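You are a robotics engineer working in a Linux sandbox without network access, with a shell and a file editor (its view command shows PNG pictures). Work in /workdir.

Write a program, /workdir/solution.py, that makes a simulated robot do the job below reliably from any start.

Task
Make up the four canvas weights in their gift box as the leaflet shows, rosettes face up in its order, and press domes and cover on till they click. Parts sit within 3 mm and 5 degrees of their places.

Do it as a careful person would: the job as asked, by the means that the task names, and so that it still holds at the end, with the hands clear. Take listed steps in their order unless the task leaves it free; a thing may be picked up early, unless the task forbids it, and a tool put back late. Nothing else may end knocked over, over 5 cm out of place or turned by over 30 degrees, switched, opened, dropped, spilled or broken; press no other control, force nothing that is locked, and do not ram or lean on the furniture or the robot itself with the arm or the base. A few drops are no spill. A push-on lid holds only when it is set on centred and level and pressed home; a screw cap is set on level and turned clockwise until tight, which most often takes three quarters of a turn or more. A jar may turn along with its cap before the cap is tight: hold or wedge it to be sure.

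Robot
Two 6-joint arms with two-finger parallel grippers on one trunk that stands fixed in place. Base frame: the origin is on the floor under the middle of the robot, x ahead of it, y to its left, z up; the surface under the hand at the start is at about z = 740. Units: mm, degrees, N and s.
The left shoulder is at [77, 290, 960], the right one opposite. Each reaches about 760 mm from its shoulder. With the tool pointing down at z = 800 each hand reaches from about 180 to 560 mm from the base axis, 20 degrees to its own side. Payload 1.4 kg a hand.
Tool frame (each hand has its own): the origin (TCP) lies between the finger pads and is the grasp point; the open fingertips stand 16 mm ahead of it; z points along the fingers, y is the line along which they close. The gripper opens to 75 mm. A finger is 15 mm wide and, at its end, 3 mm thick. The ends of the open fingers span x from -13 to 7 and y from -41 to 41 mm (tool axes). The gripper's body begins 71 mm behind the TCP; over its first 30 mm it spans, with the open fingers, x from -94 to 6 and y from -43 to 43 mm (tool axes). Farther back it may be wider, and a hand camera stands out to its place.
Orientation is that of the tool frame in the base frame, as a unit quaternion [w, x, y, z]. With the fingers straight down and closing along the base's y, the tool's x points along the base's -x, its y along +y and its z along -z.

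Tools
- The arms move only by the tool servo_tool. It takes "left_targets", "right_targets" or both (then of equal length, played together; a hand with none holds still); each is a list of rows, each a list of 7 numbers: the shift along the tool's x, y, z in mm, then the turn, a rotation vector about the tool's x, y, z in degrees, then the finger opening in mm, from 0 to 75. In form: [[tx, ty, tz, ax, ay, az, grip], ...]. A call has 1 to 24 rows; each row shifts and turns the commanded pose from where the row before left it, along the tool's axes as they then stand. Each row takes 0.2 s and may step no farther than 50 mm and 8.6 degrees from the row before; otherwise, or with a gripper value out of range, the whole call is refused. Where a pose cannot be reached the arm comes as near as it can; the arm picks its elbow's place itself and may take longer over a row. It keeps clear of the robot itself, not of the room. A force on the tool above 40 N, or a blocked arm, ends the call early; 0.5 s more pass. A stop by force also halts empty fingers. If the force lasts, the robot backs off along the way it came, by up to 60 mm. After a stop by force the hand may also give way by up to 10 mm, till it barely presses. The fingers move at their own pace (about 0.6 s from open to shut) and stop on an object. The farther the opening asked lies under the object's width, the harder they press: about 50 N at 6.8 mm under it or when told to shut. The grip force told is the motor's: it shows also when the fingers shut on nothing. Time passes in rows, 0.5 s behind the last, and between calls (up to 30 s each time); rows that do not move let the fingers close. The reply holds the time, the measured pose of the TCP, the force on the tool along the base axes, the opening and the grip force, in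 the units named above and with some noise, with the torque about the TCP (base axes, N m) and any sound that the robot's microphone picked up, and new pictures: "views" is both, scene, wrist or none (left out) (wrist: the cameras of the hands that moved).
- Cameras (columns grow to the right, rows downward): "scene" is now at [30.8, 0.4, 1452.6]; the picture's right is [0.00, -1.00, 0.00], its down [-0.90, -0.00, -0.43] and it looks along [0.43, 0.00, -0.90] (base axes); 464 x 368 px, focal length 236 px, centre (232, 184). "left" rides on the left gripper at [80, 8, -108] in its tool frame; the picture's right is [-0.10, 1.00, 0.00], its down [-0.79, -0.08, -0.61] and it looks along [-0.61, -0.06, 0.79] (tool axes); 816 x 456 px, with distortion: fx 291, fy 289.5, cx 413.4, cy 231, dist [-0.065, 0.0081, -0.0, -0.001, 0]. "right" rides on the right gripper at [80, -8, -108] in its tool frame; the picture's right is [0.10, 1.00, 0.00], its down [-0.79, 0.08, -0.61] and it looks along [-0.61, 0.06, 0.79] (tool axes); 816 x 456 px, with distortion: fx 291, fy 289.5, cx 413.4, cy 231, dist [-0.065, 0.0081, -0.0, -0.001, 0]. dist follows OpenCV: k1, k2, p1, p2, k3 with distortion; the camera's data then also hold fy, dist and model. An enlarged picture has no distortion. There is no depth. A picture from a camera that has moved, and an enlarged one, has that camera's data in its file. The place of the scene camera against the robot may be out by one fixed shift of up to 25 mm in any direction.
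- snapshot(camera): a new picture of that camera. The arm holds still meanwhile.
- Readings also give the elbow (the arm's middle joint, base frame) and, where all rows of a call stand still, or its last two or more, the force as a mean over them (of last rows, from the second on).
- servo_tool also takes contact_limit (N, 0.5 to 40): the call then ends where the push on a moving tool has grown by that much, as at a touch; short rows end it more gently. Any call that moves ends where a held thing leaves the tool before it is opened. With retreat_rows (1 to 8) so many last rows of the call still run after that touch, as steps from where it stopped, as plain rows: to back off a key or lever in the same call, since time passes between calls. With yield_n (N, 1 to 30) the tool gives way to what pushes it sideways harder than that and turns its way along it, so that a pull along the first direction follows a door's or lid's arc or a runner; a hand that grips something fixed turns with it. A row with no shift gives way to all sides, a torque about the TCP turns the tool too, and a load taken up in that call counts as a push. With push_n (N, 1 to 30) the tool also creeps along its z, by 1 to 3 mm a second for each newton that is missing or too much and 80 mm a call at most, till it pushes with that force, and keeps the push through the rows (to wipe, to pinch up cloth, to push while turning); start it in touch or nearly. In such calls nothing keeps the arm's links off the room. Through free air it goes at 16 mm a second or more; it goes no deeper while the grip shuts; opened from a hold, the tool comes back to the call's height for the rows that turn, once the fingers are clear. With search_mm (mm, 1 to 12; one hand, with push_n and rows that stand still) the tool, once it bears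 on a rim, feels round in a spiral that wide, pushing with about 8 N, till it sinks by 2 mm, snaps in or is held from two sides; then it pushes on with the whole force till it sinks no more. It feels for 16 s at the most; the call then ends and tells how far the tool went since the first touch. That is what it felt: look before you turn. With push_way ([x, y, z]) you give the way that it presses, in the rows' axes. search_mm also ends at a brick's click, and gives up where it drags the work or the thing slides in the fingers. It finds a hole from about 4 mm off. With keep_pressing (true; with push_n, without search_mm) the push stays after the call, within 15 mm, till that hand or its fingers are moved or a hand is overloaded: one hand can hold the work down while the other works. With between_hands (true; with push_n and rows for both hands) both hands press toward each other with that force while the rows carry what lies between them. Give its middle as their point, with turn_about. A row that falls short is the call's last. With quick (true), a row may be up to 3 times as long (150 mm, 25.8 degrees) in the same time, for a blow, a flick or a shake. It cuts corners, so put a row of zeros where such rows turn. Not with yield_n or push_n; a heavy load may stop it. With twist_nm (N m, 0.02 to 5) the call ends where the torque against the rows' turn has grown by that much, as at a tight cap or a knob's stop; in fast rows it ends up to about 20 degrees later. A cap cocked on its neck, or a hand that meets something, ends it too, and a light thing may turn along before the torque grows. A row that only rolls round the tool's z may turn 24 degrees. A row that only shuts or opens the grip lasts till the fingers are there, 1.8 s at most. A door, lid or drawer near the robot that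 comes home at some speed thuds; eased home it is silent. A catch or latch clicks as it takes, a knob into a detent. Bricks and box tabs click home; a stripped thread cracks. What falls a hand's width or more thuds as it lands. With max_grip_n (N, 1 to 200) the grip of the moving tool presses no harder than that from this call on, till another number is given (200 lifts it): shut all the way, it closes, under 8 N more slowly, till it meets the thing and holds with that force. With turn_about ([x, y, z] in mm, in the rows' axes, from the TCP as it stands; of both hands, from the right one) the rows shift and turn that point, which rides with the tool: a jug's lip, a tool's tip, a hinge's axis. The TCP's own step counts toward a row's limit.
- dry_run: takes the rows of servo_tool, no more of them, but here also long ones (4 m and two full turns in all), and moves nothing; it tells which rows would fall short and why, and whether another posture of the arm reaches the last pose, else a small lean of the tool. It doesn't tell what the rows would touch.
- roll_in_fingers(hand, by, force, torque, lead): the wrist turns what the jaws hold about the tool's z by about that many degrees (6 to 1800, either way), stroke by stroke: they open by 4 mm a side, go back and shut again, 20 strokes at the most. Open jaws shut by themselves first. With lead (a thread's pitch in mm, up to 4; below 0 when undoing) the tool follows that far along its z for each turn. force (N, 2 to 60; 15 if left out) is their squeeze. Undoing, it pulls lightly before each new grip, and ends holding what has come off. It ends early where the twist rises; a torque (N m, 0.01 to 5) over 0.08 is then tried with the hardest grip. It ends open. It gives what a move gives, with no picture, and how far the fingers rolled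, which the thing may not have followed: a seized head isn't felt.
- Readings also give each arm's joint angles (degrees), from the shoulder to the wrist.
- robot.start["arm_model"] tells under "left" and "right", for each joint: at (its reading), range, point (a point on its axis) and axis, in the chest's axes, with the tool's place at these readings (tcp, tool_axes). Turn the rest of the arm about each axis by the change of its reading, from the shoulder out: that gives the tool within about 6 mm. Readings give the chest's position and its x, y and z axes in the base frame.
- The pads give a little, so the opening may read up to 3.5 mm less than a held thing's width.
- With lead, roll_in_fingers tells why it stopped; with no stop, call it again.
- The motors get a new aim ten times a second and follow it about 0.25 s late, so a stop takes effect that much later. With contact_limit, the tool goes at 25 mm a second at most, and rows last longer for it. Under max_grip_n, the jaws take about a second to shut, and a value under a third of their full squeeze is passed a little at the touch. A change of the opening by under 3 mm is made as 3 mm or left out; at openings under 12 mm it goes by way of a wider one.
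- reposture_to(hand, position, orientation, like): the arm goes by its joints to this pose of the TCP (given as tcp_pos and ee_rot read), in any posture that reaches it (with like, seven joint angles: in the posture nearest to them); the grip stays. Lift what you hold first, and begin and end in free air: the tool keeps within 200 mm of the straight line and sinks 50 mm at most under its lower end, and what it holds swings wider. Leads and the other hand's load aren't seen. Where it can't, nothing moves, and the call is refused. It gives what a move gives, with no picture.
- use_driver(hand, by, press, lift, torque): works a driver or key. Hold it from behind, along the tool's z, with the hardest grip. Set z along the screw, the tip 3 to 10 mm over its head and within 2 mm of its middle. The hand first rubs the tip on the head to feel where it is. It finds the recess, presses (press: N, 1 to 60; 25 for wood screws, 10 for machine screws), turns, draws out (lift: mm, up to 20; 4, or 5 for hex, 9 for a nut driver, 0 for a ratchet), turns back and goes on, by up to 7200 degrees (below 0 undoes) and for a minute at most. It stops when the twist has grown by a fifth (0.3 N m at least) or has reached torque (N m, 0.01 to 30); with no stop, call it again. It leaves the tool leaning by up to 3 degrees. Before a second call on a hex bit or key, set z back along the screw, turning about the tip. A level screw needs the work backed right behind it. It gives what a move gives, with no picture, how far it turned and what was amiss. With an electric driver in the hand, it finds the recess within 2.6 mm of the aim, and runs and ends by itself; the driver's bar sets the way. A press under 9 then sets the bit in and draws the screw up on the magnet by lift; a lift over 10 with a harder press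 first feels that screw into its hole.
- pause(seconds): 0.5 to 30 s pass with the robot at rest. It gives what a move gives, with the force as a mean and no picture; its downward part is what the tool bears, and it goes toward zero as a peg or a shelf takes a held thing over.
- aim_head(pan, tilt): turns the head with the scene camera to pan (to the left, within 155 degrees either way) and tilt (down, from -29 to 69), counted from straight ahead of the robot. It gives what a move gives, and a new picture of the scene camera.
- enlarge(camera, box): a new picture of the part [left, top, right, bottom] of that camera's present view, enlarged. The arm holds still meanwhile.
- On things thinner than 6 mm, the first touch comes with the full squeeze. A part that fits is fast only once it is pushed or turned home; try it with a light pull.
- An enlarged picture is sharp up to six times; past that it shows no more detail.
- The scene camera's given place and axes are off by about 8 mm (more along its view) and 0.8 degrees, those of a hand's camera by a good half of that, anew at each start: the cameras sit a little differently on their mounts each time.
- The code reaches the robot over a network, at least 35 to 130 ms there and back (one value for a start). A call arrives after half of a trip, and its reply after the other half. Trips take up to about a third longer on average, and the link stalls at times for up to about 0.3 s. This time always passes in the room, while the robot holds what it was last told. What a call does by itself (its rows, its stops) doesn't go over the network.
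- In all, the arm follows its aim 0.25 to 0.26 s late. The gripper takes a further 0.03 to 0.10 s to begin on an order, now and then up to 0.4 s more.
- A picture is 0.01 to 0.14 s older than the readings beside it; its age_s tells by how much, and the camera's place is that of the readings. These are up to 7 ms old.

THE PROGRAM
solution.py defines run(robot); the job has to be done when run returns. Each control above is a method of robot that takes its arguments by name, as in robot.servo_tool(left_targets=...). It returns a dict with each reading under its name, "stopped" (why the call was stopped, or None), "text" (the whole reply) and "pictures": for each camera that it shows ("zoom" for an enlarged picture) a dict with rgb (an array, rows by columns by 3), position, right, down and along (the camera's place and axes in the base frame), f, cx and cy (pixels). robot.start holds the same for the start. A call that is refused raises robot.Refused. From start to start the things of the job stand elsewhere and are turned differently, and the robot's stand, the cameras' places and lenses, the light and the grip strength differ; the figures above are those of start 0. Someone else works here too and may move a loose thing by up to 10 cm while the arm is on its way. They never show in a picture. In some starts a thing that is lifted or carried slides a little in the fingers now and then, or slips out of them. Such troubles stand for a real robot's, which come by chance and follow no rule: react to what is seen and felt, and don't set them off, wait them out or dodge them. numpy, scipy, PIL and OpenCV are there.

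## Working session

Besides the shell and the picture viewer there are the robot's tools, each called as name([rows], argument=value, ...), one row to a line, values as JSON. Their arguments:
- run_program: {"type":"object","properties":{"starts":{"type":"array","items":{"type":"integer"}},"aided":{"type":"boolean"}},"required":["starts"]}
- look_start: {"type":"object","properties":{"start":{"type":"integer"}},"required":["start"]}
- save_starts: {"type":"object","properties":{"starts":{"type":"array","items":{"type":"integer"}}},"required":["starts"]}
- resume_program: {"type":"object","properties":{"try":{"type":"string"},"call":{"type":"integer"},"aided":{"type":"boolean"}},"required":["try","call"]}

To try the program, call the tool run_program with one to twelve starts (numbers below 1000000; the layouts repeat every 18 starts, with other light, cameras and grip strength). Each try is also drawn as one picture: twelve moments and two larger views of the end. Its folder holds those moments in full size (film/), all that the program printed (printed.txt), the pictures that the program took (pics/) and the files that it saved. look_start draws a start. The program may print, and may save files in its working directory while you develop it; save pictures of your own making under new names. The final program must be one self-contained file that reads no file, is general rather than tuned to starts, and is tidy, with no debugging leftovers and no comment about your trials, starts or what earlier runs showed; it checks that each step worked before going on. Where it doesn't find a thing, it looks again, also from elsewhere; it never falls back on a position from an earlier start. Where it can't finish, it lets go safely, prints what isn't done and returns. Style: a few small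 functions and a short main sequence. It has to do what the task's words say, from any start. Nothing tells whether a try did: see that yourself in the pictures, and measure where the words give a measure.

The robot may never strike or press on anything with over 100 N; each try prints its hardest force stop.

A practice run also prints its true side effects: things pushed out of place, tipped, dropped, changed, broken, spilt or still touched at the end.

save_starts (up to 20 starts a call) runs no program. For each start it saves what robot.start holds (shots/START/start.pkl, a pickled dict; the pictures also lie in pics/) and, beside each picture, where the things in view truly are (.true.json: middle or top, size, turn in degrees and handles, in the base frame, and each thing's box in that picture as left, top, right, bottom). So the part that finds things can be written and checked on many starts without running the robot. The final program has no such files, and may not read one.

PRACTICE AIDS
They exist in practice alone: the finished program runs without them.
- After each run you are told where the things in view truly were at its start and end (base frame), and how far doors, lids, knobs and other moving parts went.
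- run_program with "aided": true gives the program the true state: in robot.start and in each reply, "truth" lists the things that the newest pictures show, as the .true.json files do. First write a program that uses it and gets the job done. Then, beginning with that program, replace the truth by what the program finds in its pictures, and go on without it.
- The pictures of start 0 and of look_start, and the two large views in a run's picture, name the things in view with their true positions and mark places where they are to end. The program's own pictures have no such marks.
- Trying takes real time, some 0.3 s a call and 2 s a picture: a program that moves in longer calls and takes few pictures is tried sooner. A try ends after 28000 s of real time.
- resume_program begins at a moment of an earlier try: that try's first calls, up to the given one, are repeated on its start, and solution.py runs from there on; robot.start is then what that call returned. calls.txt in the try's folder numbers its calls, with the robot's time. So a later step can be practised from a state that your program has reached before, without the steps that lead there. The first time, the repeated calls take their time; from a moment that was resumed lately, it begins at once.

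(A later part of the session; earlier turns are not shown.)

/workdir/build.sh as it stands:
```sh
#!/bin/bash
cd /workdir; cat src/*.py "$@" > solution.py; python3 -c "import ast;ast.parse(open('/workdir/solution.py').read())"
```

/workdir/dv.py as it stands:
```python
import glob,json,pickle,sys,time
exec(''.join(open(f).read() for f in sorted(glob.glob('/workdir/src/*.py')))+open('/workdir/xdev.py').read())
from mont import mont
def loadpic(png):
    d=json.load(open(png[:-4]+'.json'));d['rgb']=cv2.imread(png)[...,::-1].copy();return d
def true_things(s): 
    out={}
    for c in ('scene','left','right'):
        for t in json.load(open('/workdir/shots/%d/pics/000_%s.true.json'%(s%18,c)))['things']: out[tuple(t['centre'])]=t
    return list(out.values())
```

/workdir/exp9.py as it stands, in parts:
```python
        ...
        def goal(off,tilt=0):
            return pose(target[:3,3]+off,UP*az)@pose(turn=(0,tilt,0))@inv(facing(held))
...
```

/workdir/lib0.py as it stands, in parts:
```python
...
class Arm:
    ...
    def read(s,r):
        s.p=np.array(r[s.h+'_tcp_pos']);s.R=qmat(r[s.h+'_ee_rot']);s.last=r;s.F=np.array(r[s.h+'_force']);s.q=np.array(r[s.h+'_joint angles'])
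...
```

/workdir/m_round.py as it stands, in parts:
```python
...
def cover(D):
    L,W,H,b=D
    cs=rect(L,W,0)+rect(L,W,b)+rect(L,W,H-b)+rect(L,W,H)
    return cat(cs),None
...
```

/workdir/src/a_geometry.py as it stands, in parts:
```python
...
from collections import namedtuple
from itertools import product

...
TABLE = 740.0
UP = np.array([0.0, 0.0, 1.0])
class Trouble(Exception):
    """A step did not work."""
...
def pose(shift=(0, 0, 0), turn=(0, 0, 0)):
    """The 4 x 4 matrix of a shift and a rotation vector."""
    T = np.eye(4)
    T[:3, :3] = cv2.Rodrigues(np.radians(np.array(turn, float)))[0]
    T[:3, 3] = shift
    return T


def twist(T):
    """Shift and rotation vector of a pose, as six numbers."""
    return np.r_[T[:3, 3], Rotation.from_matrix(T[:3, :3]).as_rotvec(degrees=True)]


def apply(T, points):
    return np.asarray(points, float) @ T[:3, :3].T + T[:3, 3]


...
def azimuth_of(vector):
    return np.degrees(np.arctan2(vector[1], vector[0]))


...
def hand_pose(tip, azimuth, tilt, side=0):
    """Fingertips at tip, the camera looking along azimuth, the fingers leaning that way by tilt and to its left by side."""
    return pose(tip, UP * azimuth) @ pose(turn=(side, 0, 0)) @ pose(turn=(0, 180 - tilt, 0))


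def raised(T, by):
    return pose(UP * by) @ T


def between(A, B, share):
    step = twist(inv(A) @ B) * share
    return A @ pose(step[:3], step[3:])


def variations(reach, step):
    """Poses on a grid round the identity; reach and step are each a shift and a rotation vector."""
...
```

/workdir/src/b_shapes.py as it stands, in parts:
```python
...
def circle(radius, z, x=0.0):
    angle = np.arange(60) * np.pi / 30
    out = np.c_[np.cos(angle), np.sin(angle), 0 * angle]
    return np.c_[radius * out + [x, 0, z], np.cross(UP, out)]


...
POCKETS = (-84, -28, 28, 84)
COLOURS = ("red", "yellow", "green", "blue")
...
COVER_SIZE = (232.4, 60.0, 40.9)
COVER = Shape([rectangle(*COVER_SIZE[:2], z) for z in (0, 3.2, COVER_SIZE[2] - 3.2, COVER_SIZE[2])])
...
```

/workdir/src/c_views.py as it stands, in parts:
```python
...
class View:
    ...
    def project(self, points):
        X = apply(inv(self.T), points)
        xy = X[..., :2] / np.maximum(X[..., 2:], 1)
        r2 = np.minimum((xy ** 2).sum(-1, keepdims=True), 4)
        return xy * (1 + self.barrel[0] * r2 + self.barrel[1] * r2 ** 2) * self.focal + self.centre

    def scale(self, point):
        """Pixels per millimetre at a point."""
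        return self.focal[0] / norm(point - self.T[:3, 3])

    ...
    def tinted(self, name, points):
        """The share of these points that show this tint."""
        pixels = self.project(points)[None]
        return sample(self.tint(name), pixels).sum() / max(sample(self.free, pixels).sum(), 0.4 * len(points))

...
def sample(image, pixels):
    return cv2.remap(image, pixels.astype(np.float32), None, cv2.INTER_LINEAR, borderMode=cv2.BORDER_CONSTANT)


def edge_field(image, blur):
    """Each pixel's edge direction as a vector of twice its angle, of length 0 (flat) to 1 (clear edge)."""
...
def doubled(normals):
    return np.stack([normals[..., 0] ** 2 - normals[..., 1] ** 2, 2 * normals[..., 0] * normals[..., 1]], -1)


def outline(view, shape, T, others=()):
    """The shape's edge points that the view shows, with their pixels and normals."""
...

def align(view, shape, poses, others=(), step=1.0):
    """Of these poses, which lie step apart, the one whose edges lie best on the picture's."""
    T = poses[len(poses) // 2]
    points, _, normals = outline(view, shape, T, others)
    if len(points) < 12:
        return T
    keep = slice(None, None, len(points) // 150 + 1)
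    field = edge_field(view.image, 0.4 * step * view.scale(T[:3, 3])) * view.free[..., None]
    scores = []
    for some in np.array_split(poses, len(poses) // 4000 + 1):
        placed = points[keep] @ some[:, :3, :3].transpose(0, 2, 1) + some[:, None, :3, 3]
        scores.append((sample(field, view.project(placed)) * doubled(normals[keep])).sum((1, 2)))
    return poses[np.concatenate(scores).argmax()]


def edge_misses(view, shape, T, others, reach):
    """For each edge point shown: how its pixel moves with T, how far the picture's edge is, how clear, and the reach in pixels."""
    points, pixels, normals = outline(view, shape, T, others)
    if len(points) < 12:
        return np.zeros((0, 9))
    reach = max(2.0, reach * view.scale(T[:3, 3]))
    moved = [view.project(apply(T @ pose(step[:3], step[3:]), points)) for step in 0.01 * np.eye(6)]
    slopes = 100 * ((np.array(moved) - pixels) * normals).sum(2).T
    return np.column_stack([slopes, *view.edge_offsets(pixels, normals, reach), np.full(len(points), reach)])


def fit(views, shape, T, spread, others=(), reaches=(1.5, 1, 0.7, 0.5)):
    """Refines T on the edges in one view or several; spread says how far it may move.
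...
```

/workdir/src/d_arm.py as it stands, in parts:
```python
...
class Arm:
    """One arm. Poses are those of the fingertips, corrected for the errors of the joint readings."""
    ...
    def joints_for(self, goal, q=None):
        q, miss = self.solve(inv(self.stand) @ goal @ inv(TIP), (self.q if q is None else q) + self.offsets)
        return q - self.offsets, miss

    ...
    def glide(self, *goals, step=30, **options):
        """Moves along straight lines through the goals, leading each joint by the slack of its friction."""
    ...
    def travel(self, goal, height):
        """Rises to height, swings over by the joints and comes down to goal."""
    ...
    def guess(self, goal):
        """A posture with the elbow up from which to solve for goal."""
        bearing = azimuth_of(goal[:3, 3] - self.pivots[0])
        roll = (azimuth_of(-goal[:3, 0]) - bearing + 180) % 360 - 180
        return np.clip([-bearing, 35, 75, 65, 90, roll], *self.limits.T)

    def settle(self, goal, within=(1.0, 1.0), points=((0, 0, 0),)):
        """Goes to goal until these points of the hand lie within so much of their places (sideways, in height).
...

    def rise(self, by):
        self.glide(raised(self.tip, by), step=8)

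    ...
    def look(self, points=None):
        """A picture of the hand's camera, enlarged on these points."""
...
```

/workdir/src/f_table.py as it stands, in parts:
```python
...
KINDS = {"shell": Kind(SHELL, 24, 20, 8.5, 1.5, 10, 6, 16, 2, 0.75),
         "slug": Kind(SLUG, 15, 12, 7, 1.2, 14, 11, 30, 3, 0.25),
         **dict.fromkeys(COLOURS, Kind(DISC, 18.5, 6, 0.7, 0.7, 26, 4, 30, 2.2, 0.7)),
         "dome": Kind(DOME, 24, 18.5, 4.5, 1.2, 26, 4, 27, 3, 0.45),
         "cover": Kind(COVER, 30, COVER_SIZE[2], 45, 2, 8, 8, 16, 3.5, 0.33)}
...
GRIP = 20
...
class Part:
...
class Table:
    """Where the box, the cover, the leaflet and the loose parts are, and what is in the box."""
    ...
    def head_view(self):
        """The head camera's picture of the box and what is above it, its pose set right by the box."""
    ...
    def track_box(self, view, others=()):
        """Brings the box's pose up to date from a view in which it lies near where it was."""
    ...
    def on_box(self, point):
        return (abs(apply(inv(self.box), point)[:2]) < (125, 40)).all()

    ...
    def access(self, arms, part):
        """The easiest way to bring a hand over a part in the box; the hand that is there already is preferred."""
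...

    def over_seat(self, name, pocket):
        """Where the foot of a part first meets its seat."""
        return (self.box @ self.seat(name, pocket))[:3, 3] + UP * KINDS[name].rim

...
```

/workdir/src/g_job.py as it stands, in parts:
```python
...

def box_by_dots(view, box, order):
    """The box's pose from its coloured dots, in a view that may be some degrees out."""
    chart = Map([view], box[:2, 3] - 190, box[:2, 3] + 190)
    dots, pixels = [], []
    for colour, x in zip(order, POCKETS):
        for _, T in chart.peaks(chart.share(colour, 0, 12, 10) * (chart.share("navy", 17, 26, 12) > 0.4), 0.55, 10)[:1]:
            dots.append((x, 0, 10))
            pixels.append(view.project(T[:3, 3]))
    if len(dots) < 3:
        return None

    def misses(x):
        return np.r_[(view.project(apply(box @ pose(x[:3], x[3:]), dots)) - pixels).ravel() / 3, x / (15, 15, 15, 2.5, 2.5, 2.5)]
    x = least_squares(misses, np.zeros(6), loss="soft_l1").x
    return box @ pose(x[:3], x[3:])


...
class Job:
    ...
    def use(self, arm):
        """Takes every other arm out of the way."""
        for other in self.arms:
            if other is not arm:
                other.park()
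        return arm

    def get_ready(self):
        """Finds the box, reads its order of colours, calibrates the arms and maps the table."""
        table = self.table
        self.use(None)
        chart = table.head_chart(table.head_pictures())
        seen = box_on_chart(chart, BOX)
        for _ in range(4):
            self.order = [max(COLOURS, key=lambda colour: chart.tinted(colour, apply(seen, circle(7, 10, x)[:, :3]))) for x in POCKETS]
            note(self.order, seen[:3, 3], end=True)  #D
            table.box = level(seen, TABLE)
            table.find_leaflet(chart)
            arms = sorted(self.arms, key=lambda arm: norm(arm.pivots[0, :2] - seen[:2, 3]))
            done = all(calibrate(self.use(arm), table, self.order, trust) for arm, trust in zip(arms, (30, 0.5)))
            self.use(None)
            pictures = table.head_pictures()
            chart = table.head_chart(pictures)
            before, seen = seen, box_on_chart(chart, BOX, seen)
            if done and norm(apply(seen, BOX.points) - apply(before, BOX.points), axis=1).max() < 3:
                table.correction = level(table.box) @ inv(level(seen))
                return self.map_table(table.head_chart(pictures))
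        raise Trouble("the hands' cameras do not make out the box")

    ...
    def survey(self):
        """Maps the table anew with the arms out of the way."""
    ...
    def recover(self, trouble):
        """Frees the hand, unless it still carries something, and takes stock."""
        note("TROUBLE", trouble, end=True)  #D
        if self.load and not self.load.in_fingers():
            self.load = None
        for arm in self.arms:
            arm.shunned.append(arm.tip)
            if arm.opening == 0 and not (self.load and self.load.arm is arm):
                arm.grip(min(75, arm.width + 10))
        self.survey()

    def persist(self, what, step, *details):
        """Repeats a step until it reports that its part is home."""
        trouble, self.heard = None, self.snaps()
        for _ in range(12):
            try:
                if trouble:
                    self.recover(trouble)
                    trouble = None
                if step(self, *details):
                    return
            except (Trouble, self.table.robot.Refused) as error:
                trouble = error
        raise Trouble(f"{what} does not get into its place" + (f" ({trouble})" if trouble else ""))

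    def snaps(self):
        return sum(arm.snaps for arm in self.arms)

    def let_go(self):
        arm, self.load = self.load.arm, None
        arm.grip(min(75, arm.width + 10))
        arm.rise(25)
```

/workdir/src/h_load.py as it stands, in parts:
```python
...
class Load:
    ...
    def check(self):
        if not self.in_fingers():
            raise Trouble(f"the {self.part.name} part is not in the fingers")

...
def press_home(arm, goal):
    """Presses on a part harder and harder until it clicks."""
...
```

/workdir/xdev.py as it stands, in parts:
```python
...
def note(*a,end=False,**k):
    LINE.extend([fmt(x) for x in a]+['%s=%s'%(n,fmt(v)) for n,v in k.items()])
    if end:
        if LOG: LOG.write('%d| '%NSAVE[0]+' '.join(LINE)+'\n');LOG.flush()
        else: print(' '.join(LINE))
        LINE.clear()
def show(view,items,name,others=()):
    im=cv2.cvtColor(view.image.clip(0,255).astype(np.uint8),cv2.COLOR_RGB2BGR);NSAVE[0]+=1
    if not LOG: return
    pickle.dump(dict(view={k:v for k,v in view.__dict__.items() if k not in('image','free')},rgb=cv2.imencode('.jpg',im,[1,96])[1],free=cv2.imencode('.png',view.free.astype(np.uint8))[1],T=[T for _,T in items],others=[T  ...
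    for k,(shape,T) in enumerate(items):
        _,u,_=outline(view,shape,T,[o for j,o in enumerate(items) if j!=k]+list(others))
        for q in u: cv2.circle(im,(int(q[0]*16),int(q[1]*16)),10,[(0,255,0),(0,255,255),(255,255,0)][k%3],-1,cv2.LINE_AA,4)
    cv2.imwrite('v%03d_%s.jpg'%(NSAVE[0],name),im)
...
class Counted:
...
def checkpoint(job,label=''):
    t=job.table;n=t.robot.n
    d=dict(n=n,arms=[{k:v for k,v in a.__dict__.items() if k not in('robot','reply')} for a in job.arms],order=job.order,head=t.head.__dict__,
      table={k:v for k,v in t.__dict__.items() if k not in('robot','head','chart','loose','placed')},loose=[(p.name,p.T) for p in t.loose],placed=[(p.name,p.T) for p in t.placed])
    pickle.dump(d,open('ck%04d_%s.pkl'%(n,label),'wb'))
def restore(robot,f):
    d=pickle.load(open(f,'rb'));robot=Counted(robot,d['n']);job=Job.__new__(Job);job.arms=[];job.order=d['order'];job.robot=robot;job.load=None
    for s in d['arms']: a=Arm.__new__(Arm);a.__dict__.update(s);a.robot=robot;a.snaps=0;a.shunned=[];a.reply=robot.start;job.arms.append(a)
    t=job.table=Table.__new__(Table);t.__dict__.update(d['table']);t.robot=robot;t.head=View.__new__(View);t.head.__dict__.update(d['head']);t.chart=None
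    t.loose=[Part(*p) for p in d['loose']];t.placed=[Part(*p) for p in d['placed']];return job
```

```bash
cd /workdir && python3 - <<'E'
import re
p='src/c_views.py';s=open(p).read()
old=s[s.index('def align('):s.index('def edge_misses')]
new='''def align(views, shape, poses, others=(), step=1.0):
    """Of these poses, which lie step apart, the one whose edges lie best on those in one view or several."""
    T, scores = poses[len(poses) // 2], np.zeros(len(poses))
    for view in np.atleast_1d(views):
        points, _, normals = outline(view, shape, T, others)
        if len(points) < 12:
            continue
        keep = slice(None, None, len(points) // 150 + 1)
        field = edge_field(view.image, 0.4 * step * view.scale(T[:3, 3])) * view.free[..., None]
        for first in range(0, len(poses), 4000):
            some = poses[first:first + 4000]
            placed = points[keep] @ some[:, :3, :3].transpose(0, 2, 1) + some[:, None, :3, 3]
            scores[first:first + 4000] += (sample(field, view.project(placed)) * doubled(normals[keep])).sum((1, 2))
    return poses[scores.argmax()] if scores.any() else T


'''
s=s.replace(old,new);open(p,'w').write(s)
p='src/a_geometry.py';s=open(p).read()
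s=s.replace("from itertools import product","from itertools import permutations, product");open(p,'w').write(s)
p='src/g_job.py';s=open(p).read()
s=s.replace('''            self.order = [max(COLOURS, key=lambda colour: chart.tinted(colour, apply(seen, circle(7, 10, x)[:, :3]))) for x in POCKETS]
''','''            self.order = colour_order(chart, seen)
''')
s=s.replace('''def box_by_dots(''','''def colour_order(chart, box):
    """The colours of the dots in the pockets, which are those of the leaflet's rosettes."""
    shares = [{colour: chart.tinted(colour, apply(box, circle(7, 10, x)[:, :3])) for colour in COLOURS} for x in POCKETS]
    return max(permutations(COLOURS), key=lambda order: sum(share[colour] for share, colour in zip(shares, order)))


def box_by_dots(''')
s=s.replace('''    def persist(self, what, step, *details):''','''    def persist(self, step, *details):''')
s=s.replace('''        raise Trouble(f"{what} does not get into its place" + (f" ({trouble})" if trouble else ""))''','''        raise Trouble(trouble or "a part does not get into its place")''')
open(p,'w').write(s)
E
cat > src/j_cover.py <<'E'


# ---------------------------------------------------------------- the cover

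COVER_BLOCK = np.array(list(product((-128, 128), (-40, 40), (-8, 41))))
COVER_ENDS = np.array([(-112, 0, 0), (112, 0, 0)])
COVER_CARRY = 54


class CoverLoad(Load):
    """The cover between the fingers. If they lean sideways, it may keep its pose or turn square to them."""

    def __init__(self, arm, part):
        super().__init__(arm, part)
        self.square, self.held = self.held, inv(arm.tip) @ part.T

    def in_fingers(self):
        return 56 < self.arm.width < 70

    def measure(self, views):
        self.check()
        best = fit(views, COVER, self.T, (2, 1, 2, 2, 1, 0.5), reaches=(2, 1.5, 1, 0.7, 0.5))
        for share in (0, 0.5, 1) if best[1] < 0.7 else ():
            T = self.arm.tip @ between(self.held, self.square, share)
            T = align(views, COVER, T @ variations((12, 1, 6, 0, 4, 0), (1, 1, 1.5, 1, 0.5, 1)))
            best = max(best, fit(views, COVER, T, (2, 1, 2, 3, 1, 0.5)), key=lambda found: found[1])
        note(held=twist(inv(self.T) @ best[0]), sup=best[1]); [show(view, [(COVER, best[0])], "held") for view in views]  #D
        if best[1] < 0.35:
            raise Trouble("the cover cannot be made out in the fingers")
        self.held = inv(self.arm.tip) @ best[0]


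def cover_grips():
    """(awkwardness, pose of the fingertips on the cover) for grips across it, easiest first."""
    grips = []
    for along, tilt, side in product((0, -20, 20, -40, 40), (0, 10, -10, 20, -20, 30), (0, 7, -7, 14, -14, 20, -20)):
        drop = 30 * abs(np.sin(np.radians(side)))
        reach = drop + 18 - 0.45 * abs(side)
        middle = -np.tan(np.radians(side)) * (reach + drop) / 2
        grip = pose((along, 0, COVER_SIZE[2]), (side, 0, 0)) @ pose((0, middle, -reach), (0, 180 - tilt, 0))
        grips.append((abs(along) / 15 + abs(tilt) / 10 + (side / 7) ** 2, grip))
    return sorted(grips, key=lambda grip: grip[0])


def cover_way(arm, grip, goal):
    """(strain, turn) of the easier way round in which the cover, held by this grip, is brought down to goal."""
    return min((sum(arm.strain(raised(goal, height) @ pose(turn=UP * turn) @ grip) for height in (0, COVER_CARRY)), turn)
               for turn in (0, 180))


def plan_cover(job, cover, goal):
    """(cost, arm, turn, grip) of the easiest grip with which the cover can be carried to goal."""
    best = (np.inf, None, 0, None)
    for (awkward, grip), arm, turn in product(cover_grips(), job.arms, (0, 180)):
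        if awkward > best[0]:
            break
        cost = awkward + job.table.cost(arm, cover @ pose(turn=UP * turn) @ grip, 75, ["cover"])
        if cost < best[0]:
            best = min(best, (cost + cover_way(arm, grip, goal)[0], arm, turn, grip), key=lambda plan: plan[0])
    return best


def close_box(job):
    """One go at getting the cover on. True once it has clicked and is seen to sit there."""
    table = job.table
    if not job.load and table.cover is None:
        if confirm_cover(job):
            return True
        if table.cover is None:
            job.survey()
    if not job.load:
        fetch_cover(job)
    deliver_cover(job)


def locate_cover(table, arm, reach):
    """Measures the cover, which lies within reach of where it is thought to be."""
    views = [arm.look(apply(table.cover, COVER_BLOCK))]
    if table.on_box(table.cover[:3, 3]):
        views.append(table.head_view())
    T = align(views, COVER, table.cover @ variations((reach, reach, 3, 0, 0, reach / 3), (1, 1, 1, 1, 1, 0.5)))
    T, support = fit(views, COVER, T, (3, 3, 2, 0.5, 0.3, 1))
    note(loc=twist(inv(table.cover) @ T), sup=support, end=True); show(views[0], [(COVER, T)], "cover")  #D
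    if support < 0.45:
        raise Trouble("the cover is not where it was")
    table.cover = T


def fetch_cover(job):
    table = job.table
    if table.cover is None:
        raise Trouble("the cover is not in sight")
    cost, arm, turn, grip = plan_cover(job, table.cover, table.cover_seat())
    note("== cover", arm and arm.side, cost, arm and twist(grip), end=True)  #D
    if arm is None:
        raise Trouble("the cover is out of reach")
    table.cover = table.cover @ pose(turn=UP * turn)
    job.use(arm).opening = 75
    above = table.cover @ grip @ pose(-50 * UP)
    arm.travel(above, max(above[2, 3], TABLE + 75))
    locate_cover(table, arm, 12)
    for back, within in ((30, (1.5, 3)), (0, (1.5, 2))):
        arm.settle(table.cover @ grip @ pose(-back * UP), within)
        locate_cover(table, arm, 3)
    miss = twist(inv(table.cover @ grip) @ arm.tip)
    if (abs(miss[:3]) > (15, 5, 5)).any():
        raise Trouble("the fingers do not get round the cover")
    arm.grip(0, GRIP)
    note(miss=miss, w=arm.width, end=True)  #D
    load = CoverLoad(arm, Part("cover", table.cover))
    load.check()
    job.load, table.cover = load, None
    arm.glide(raised(arm.tip, 15), step=5)
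    load.measure([arm.look(apply(load.T, COVER_BLOCK))])


def deliver_cover(job):
    """Lowers the cover over the domes and onto the box, and lets go."""
    load, table = job.load, job.table
    arm = job.use(load.arm)
    strain, turn = cover_way(arm, inv(load.held), table.cover_seat())
    load.tries += 1
    if strain == np.inf or load.tries > 3:
        return put_back(job)

    def place(height):
        return table.cover_seat() @ pose(UP * height, UP * turn)

    def lower(height, within):
        """True once the cover is seen at this height over its seat, its ends within so much of their places."""
        for attempt in range(4):
            arm.settle(load.hand(place(height)), (0.8 * within, 1.5), apply(load.held, COVER_ENDS))
            view = arm.look(apply(load.T, COVER_BLOCK))
            if height > 30:
                table.track_box(view)
            load.measure([view, table.head_view()])
            miss = apply(load.T, COVER_ENDS) - apply(place(height), COVER_ENDS)
            note("rel", height, twist(inv(place(0)) @ load.T), arm.force, end=True)  #D
            if norm(miss[:, :2], axis=1).max() < within + 0.2 * attempt and miss[:, 2].max() < 3.5:
                return True
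            if height < 8 and attempt:
                break
        return False
    above = load.hand(place(COVER_CARRY))
    arm.travel(above, above[2, 3])
    if lower(44, 2):
        for _ in range(4):
            if lower(12, 0.8) and lower(1, 2.5):
                return job.let_go()
    raise Trouble("the cover does not go down on the box")


def put_back(job):
    """Returns the cover to where it was picked up."""
    load, arm = job.load, job.load.arm
    above = load.hand(raised(load.part.T, COVER_CARRY + 8))
    arm.travel(above, above[2, 3])
    arm.settle(load.hand(raised(load.part.T, 1)), (2, 1.5))
    load.check()
    job.table.cover = load.part.T
    job.let_go()


def confirm_cover(job):
    """Presses home a cover that sits on the box. False if there is none, or if it has to be gripped anew."""
    table = job.table
    for along in (0, -70, 70, 0):
        plan = table.access(job.arms, Part("cover", table.cover_seat() @ pose((along, 0, 0))))
        arm = job.use(plan.arm)

        def hand(height):
            return hand_pose(apply(table.cover_seat(), (along, 0, COVER_SIZE[2] + height)), plan.azimuth, plan.tilt)
        arm.opening = 75
        arm.travel(hand(35), hand(35)[2, 3])
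        T = cover_on_box(table, arm)
        if T is None:
            return False
        miss = apply(T, COVER_ENDS) - apply(table.cover_seat(), COVER_ENDS)
        if norm(miss[:, :2], axis=1).max() > 3 or miss[:, 2].max() > 5.5:
            break
        if job.snaps() > job.heard or press_home(arm, hand(miss[:, 2].mean())):
            return True
    table.cover = T
    return False


def cover_on_box(table, arm):
    """The pose of a cover that lies on the box, or None."""
    view = arm.look(apply(table.cover_seat(), COVER_BLOCK))
    table.track_box(view)
    views, best = [view, table.head_view()], (None, 0.45)
    for height, reach, step in ((0, (0,) * 6, 1), (4, (8, 8, 6, 8, 2, 2), (2, 1.5, 2, 4, 1, 1)), (20, (24, 24, 18, 0, 8, 8), (4, 3, 6, 1, 4, 2))):
        if best[1] < 0.72:
            T = align(views, COVER, raised(table.cover_seat(), height) @ variations(reach, step), step=np.max(step) / 2)
            found = fit(views, COVER, T, (3, 3, 3, 4, 2, 1), reaches=(2.5, 1.5, 1, 0.7, 0.5))
            note("RES", twist(inv(table.cover_seat()) @ found[0]), found[1])  #D
            best = max(best, found, key=lambda found: found[1])
    note(end=True); [show(view, [(COVER, table.cover_seat() if best[0] is None else best[0])], "onbox") for view in views]  #D
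    return best[0]
E
cat > src/k_main.py <<'E'


# ---------------------------------------------------------------- the job

def finish(job):
    """Sets down what is still in the fingers and takes the hands away."""
    for _ in range(2):
        try:
            if job.load and job.load.in_fingers():
                (put_back if job.load.part.name == "cover" else set_down)(job)
            return job.use(None)
        except (Trouble, job.table.robot.Refused) as trouble:
            print("While clearing the hands:", trouble)


def run(robot):
    robot = Counted(robot)  #D
    job, stages = Job(robot), ["shells", "slugs", "discs", "domes", "cover"]
    try:
        job.get_ready()
        checkpoint(job, "ready")  #D
        for names in (["shell"] * 4, ["slug"] * 4, job.order, ["dome"] * 4):
            for name, pocket in zip(names, POCKETS):
                job.persist(install, name, pocket)
            checkpoint(job, stages[0])  #D
            stages.pop(0)
        job.persist(close_box)
        print("The box is made up and closed.")
    except (Trouble, robot.Refused) as trouble:
        print(f"Not done: {', '.join(stages)} ({trouble}).")
    finish(job)
E
python3 - <<'E'
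p='/workdir/src/f_table.py';s=open(p).read()
s=s.replace('''    def over_seat(self''','''    def cover_seat(self):
        return self.box @ pose(UP * KINDS["cover"].seat)

    def over_seat(self''')
open(p,'w').write(s)
p='/workdir/src/g_job.py';s=open(p).read()
s=s.replace('''        arm.grip(min(75, arm.width + 10))
        arm.rise(25)''','''        arm.grip(min(75, arm.width + 10 + 5 * (arm.width > 55)))
        arm.glide(arm.tip @ pose(-35 * UP) if arm.width > 70 else raised(arm.tip, 25), step=8)''')
open(p,'w').write(s)
p='/workdir/xdev.py';s=open(p).read()
s=s.replace("job.load=None\n","job.load=None;job.heard=0\n")
open(p,'w').write(s)
E
cat > m_ctrav.py <<'E'
from dv import *
class R: start=pickle.load(open('shots/15/start.pkl','rb'))
job=Job.__new__(Job);job.arms=[Arm(R,'left'),Arm(R,'right')]
L=pickle.load(open('tmp/lay.pkl','rb'))
for s,(b,c,l) in L.items():
    tb=job.table=Table.__new__(Table);tb.placed=[];tb.loose=[];tb.box,tb.cover,tb.leaflet=b,c,l;t0=time.time()
    cost,arm,turn,grip=plan_cover(job,c,tb.cover_seat());c=c@pose(turn=UP*turn)
    arm.q=arm.joints_for(raised(c,15)@grip,arm.guess(c@grip))[0];st,w=cover_way(arm,grip,tb.cover_seat())
    W=[];arm.glide=lambda *g,**k:W.extend(g);arm.anchor=lambda c:0
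    A=tb.cover_seat()@pose(UP*54,UP*w)@grip;arm.travel(A,A[2,3]);tb.cover=None
    P=[apply(T@inv(grip),COVER.points) for T in W]
    lf=min(np.maximum(0.4*z-x,abs(y)-225).min() for x,y,z in [apply(inv(l),p).T for p in P])
    print(s,'box',b[:2,3],'%.0f'%azimuth_of(b[:3,0]),'cover',c[:2,3],'%.0f'%azimuth_of(c[:3,0]),arm.side,'%.1f'%cost,'turn %.0f'%twist(inv(c)@A@inv(grip))[5],'low %.0f'%(min(p[:,2].min() for p in P)-TABLE),'leaf %.0f'%lf,'%.0fs'%(time.time()-t0))
E
python3 m_ctrav.py
```

```text
18 box [373.  23.] -92 cover [518.  28.] -81 left 4.5 turn -11 low 62 leaf 53 1s
19 box [536. -84.] -88 cover [632. -98.] -87 right 13.4 turn -1 low 62 leaf 87 3s
20 box [465. -37.] -87 cover [566. -50.] 84 right 5.9 turn 9 low 62 leaf 84 2s
21 box [455.  81.] -90 cover [558.  64.] -78 left 5.5 turn -12 low 62 leaf 52 2s
22 box [495. 144.] -92 cover [576. 132.] 90 left 6.0 turn -2 low 62 leaf 65 2s
27 box [452. 115.] -87 cover [548. 150.] 90 left 2.9 turn -177 low 62 leaf 108 0s
29 box [437. -51.] -93 cover [530. -62.] 84 right 4.5 turn 3 low 62 leaf 61 2s
30 box [395.  43.] -48 cover [568.  24.] -93 left 7.2 turn 45 low 61 leaf 56 3s
32 box [463.  42.] -86 cover [574.  84.] -93 left 6.8 turn 7 low 62 leaf 39 3s
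35 box [413. 135.] 56 cover [578. 122.] 84 left 5.2 turn -28 low 62 leaf 101 1s
```

```bash
cd /workdir && python3 - <<'E'
p='/workdir/src/g_job.py';s=open(p).read()
s=s.replace('''        arm.grip(min(75, arm.width + 10 + 5 * (arm.width > 55)))
        arm.glide(arm.tip @ pose(-35 * UP) if arm.width > 70 else raised(arm.tip, 25), step=8)''','''        arm.release()''')
s=s.replace('''                arm.grip(min(75, arm.width + 10))
        self.survey()''','''                arm.release()
        self.survey()''')
open(p,'w').write(s)
p='/workdir/src/d_arm.py';s=open(p).read()
s=s.replace('''    def rise(self, by):''','''    def release(self):
        """Opens the fingers a little and draws them back."""
        self.grip(min(75, self.width + 10))
        self.glide(self.tip @ pose(-30 * UP), step=8)

    def rise(self, by):''')
open(p,'w').write(s)
p='/workdir/src/j_cover.py';s=open(p).read()
old=s[s.index('def cover_way'):s.index('def close_box')]
new='''def cover_way(arm, cover, grip, goal):
    """(cost, turn) of the easier way round in which the cover, held by this grip, is brought down to goal."""
    def cost(T):
        return arm.strain(T @ grip) + arm.strain(raised(T, COVER_CARRY) @ grip) + 0.02 * abs(azimuth_of((inv(cover) @ T)[:3, 0]))
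    return min((cost(goal @ pose(turn=UP * turn)), turn) for turn in (0, 180))


def plan_cover(job, goal):
    """(cost, arm, the cover's pose either way round, grip) of the easiest way to carry the cover to goal."""
    best = (np.inf, None, None, None)
    for (awkward, grip), arm, turn in product(cover_grips(), job.arms, (0, 180)):
        if awkward > best[0]:
            break
        cover = job.table.cover @ pose(turn=UP * turn)
        cost = awkward + job.table.cost(arm, cover @ grip, 75, ["cover"])
        if cost < best[0]:
            best = min(best, (cost + cover_way(arm, cover, grip, goal)[0], arm, cover, grip), key=lambda plan: plan[0])
    return best


'''
s=s.replace(old,new)
s=s.replace("cost, arm, turn, grip = plan_cover(job, table.cover, table.cover_seat())","cost, arm, cover, grip = plan_cover(job, table.cover_seat())")
s=s.replace("    table.cover = table.cover @ pose(turn=UP * turn)\n","    table.cover = cover\n")
s=s.replace("cover_way(arm, inv(load.held), table.cover_seat())","cover_way(arm, load.part.T, inv(load.held), table.cover_seat())")
open(p,'w').write(s)
E
python3 - <<'E'
import re
p='/workdir/build.sh'
open(p,'w').write('''#!/bin/bash
# ./build.sh [extra files] -> dev build ; ./build.sh final -> stripped
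cd /workdir
if [ "$1" = final ]; then cat src/*.py | grep -v '#D$' > solution.py; else cat src/*.py "$@" > solution.py; fi
python3 -c "import ast;ast.parse(open('/workdir/solution.py').read())"
''')
E
./build.sh xdev.py && python3 -m pyflakes solution.py 2>&1 | head
```

```text
python3.13: No module named pyflakes
```

run_program(starts=[51,48,41,37])

```text
start 51: the program ran to its end; ended at 1113 s after 919 calls; force stops 0; side effects: none; picture: runs/033_start51/film.png
truly, at the start (base frame, mm): gift box base middle [415.0, 11.0, 748.0], turned -92.0 degrees; weight shell middle [260.0, 212.0, 750.0], turned 125.0 degrees; steel slug middle [593.0, 257.0, 746.0], turned -149.0 degrees; rosette disc middle [565.0, -161.0, 757.0], turned -87.0 degrees; weight shell middle [322.0, 121.0, 750.0], turned -41.0 degrees; steel slug middle [277.0, 41.0, 746.0], turned -21.0 degrees; rosette disc middle [492.0, -95.0, 757.0], turned -87.0 degrees; weight shell middle [283.0, -28.0, 750.0], turned 59.0 degrees; steel slug middle [403.0, 191.0, 746.0], turned -62.0 degrees; rosette disc middle [562.0, -92.0, 757.0], turned -87.0 degrees; weight shell middle [422.0, 270.0, 750.0], turned -89.0 degrees; steel slug middle [286.0, 310.0, 746.0], turned -24.0 degrees; rosette disc middle [495.0, -165.0, 757.0], turned -87.0 degrees; gold-rimmed dome middle [456.0, -326.0, 749.0], turned -40.0 degrees; gold-rimmed dome middle [243.0, -271.0, 749.0], turned -101.0 degrees; gold-rimmed dome middle [370.0, -180.0, 749.0], turned -18.0 degrees
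truly, at the end (base frame, mm): gift box base middle [414.0, 12.0, 748.0], turned -92.0 degrees; weight shell middle [415.0, 40.0, 760.0], turned 90.0 degrees; rosette disc middle [417.0, 97.0, 769.0], turned -54.0 degrees; weight shell middle [413.0, -16.0, 760.0], turned -124.0 degrees; steel slug middle [411.0, -72.0, 760.0], turned 23.0 degrees; rosette disc middle [414.0, 40.0, 769.0], turned -54.0 degrees; weight shell middle [411.0, -72.0, 760.0], turned 42.0 degrees; steel slug middle [412.0, -16.0, 760.0], turned -163.0 degrees; rosette disc middle [413.0, -16.0, 769.0], turned -55.0 degrees; weight shell middle [417.0, 96.0, 760.0], turned -159.0 degrees; steel slug middle [418.0, 96.0, 760.0], turned -72.0 degrees; rosette disc middle [410.0, -72.0, 769.0], turned -100.0 degrees; gold-rimmed dome middle [411.0, -72.0, 775.0], turned 15.0 degrees; gold-rimmed dome middle [415.0, 40.0, 775.0], turned 157.0 degrees; gold-rimmed dome middle [417.0, 96.0, 775.0], turned 27.0 degrees; gold-rimmed dome middle [413.0, -16.0, 775.0], turned -32.0 degrees
The box is made up and closed.

start 48: the program ran to its end; ended at 1123 s after 955 calls; force stops 0; side effects: none; picture: runs/033_start48/film.png
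truly, at the start (base frame, mm): gift box base middle [395.0, 43.0, 748.0], turned -48.0 degrees; weight shell middle [304.0, 200.0, 750.0], turned 62.0 degrees; rosette disc middle [531.0, -231.0, 757.0], turned -90.0 degrees; weight shell middle [311.0, 277.0, 750.0], turned -83.0 degrees; steel slug middle [382.0, 192.0, 746.0], turned 8.0 degrees; rosette disc middle [460.0, -162.0, 757.0], turned -90.0 degrees; weight shell middle [579.0, 222.0, 750.0], turned 97.0 degrees; steel slug middle [582.0, 294.0, 746.0], turned -41.0 degrees; rosette disc middle [530.0, -161.0, 757.0], turned -90.0 degrees; weight shell middle [380.0, 287.0, 750.0], turned -96.0 degrees; steel slug middle [476.0, 234.0, 746.0], turned -147.0 degrees; rosette disc middle [461.0, -232.0, 757.0], turned -90.0 degrees; gold-rimmed dome middle [337.0, -319.0, 749.0], turned -92.0 degrees; gold-rimmed dome middle [366.0, -249.0, 749.0], turned -86.0 degrees; gold-rimmed dome middle [327.0, -173.0, 749.0], turned -131.0 degrees; gold-rimmed dome middle [611.0, -284.0, 749.0], turned 129.0 degrees
truly, at the end (base frame, mm): gift box base middle [397.0, 41.0, 748.0], turned -48.0 degrees; weight shell middle [452.0, -21.0, 760.0], turned 41.0 degrees; rosette disc middle [341.0, 104.0, 769.0], turned -14.0 degrees; weight shell middle [378.0, 63.0, 760.0], turned -115.0 degrees; steel slug middle [452.0, -21.0, 760.0], turned -13.0 degrees; rosette disc middle [378.0, 63.0, 769.0], turned -135.0 degrees; weight shell middle [415.0, 21.0, 760.0], turned 65.0 degrees; rosette disc middle [415.0, 21.0, 769.0], turned -18.0 degrees; weight shell middle [341.0, 104.0, 760.0], turned -131.0 degrees; steel slug middle [415.0, 21.0, 760.0], turned -175.0 degrees; rosette disc middle [452.0, -20.0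, 769.0], turned -139.0 degrees; gold-rimmed dome middle [452.0, -21.0, 775.0], turned -126.0 degrees; gold-rimmed dome middle [378.0, 63.0, 775.0], turned -137.0 degrees; gold-rimmed dome middle [341.0, 104.0, 775.0], turned 166.0 degrees; gold-rimmed dome middle [415.0, 21.0, 775.0], turned 112.0 degrees; box cover middle [397.0, 41.0, 769.0], turned -48.0 degrees
The box is made up and closed.

start 41: the program ran to its end; ended at 1303 s after 1006 calls; force stops 0; side effects: none; picture: runs/033_start41/film.png
truly, at the start (base frame, mm): gift box base middle [421.0, 65.0, 748.0], turned -94.0 degrees; weight shell middle [322.0, 376.0, 750.0], turned 87.0 degrees; steel slug middle [428.0, 237.0, 746.0], turned -66.0 degrees; rosette disc middle [530.0, -170.0, 757.0], turned -90.0 degrees; weight shell middle [253.0, 1.0, 750.0], turned -111.0 degrees; steel slug middle [500.0, 346.0, 746.0], turned -144.0 degrees; rosette disc middle [460.0, -100.0, 757.0], turned -90.0 degrees; weight shell middle [401.0, 332.0, 750.0], turned 10.0 degrees; steel slug middle [255.0, 299.0, 746.0], turned 71.0 degrees; rosette disc middle [530.0, -100.0, 757.0], turned -90.0 degrees; weight shell middle [283.0, 94.0, 750.0], turned 59.0 degrees; steel slug middle [574.0, 344.0, 746.0], turned 138.0 degrees; rosette disc middle [460.0, -170.0, 757.0], turned -90.0 degrees; gold-rimmed dome middle [331.0, -19.0, 749.0], turned -69.0 degrees; gold-rimmed dome middle [247.0, -301.0, 749.0], turned -31.0 degrees; gold-rimmed dome middle [568.0, -272.0, 749.0], turned -134.0 degrees
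truly, at the end (base frame, mm): gift box base middle [420.0, 64.0, 748.0], turned -94.0 degrees; weight shell middle [427.0, 149.0, 760.0], turned 4.0 degrees; steel slug middle [413.0, -19.0, 760.0], turned -175.0 degrees; rosette disc middle [427.0, 149.0, 769.0], turned -68.0 degrees; weight shell middle [413.0, -20.0, 760.0], turned -129.0 degrees; steel slug middle [426.0, 149.0, 760.0], turned 157.0 degrees; rosette disc middle [422.0, 92.0, 769.0], turned -70.0 degrees; weight shell middle [422.0, 92.0, 760.0], turned -70.0 degrees; steel slug middle [418.0, 37.0, 760.0], turned 19.0 degrees; rosette disc middle [417.0, 36.0, 769.0], turned -71.0 degrees; weight shell middle [418.0, 36.0, 760.0], turned 18.0 degrees; rosette disc middle [413.0, -20.0, 769.0], turned -53.0 degrees; gold-rimmed dome middle [427.0, 149.0, 775.0], turned -117.0 degrees; gold-rimmed dome middle [413.0, -20.0, 775.0], turned -21.0 degrees; gold-rimmed dome middle [418.0, 36.0, 775.0], turned -77.0 degrees; gold-rimmed dome middle [422.0, 92.0, 775.0], turned 114.0 degrees
The box is made up and closed.

start 37: the program ran to its end; ended at 980 s after 782 calls; force stops 0; side effects: none; picture: runs/033_start37/film.png
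truly, at the start (base frame, mm): gift box base middle [536.0, -84.0, 748.0], turned -88.0 degrees; weight shell middle [557.0, 154.0, 750.0], turned 49.0 degrees; steel slug middle [658.0, 101.0, 746.0], turned -34.0 degrees; rosette disc middle [651.0, -354.0, 757.0], turned -99.0 degrees; weight shell middle [401.0, 164.0, 750.0], turned -78.0 degrees; steel slug middle [671.0, 189.0, 746.0], turned -20.0 degrees; rosette disc middle [594.0, -273.0, 757.0], turned -99.0 degrees; weight shell middle [473.0, 163.0, 750.0], turned -90.0 degrees; steel slug middle [358.0, 84.0, 746.0], turned -113.0 degrees; rosette disc middle [663.0, -285.0, 757.0], turned -99.0 degrees; weight shell middle [393.0, 13.0, 750.0], turned -68.0 degrees; steel slug middle [436.0, 102.0, 746.0], turned -95.0 degrees; rosette disc middle [582.0, -342.0, 757.0], turned -99.0 degrees; gold-rimmed dome middle [353.0, -91.0, 749.0], turned 27.0 degrees; gold-rimmed dome middle [368.0, -351.0, 749.0], turned -161.0 degrees; gold-rimmed dome middle [420.0, -227.0, 749.0], turned -160.0 degrees
truly, at the end (base frame, mm): gift box base middle [535.0, -83.0, 748.0], turned -88.0 degrees; weight shell middle [536.0, -111.0, 760.0], turned 8.0 degrees; rosette disc middle [533.0, 1.0, 769.0], turned -47.0 degrees; weight shell middle [532.0, 1.0, 760.0], turned -89.0 degrees; rosette disc middle [534.0, -54.0, 769.0], turned -45.0 degrees; weight shell middle [535.0, -54.0, 760.0], turned -137.0 degrees; steel slug middle [538.0, -167.0, 760.0], turned -119.0 degrees; rosette disc middle [537.0, -110.0, 769.0], turned -50.0 degrees; weight shell middle [539.0, -167.0, 760.0], turned -139.0 degrees; steel slug middle [536.0, -111.0, 760.0], turned -91.0 degrees; rosette disc middle [539.0, -166.0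, 769.0], turned -31.0 degrees; gold-rimmed dome middle [532.0, 1.0, 775.0], turned 47.0 degrees; gold-rimmed dome middle [536.0, -111.0, 775.0], turned 123.0 degrees; gold-rimmed dome middle [535.0, -54.0, 775.0], turned -114.0 degrees; gold-rimmed dome middle [539.0, -167.0, 775.0], turned -125.0 degrees; box cover middle [535.0, -83.0, 769.0], turned 92.0 degrees
The box is made up and closed.
```

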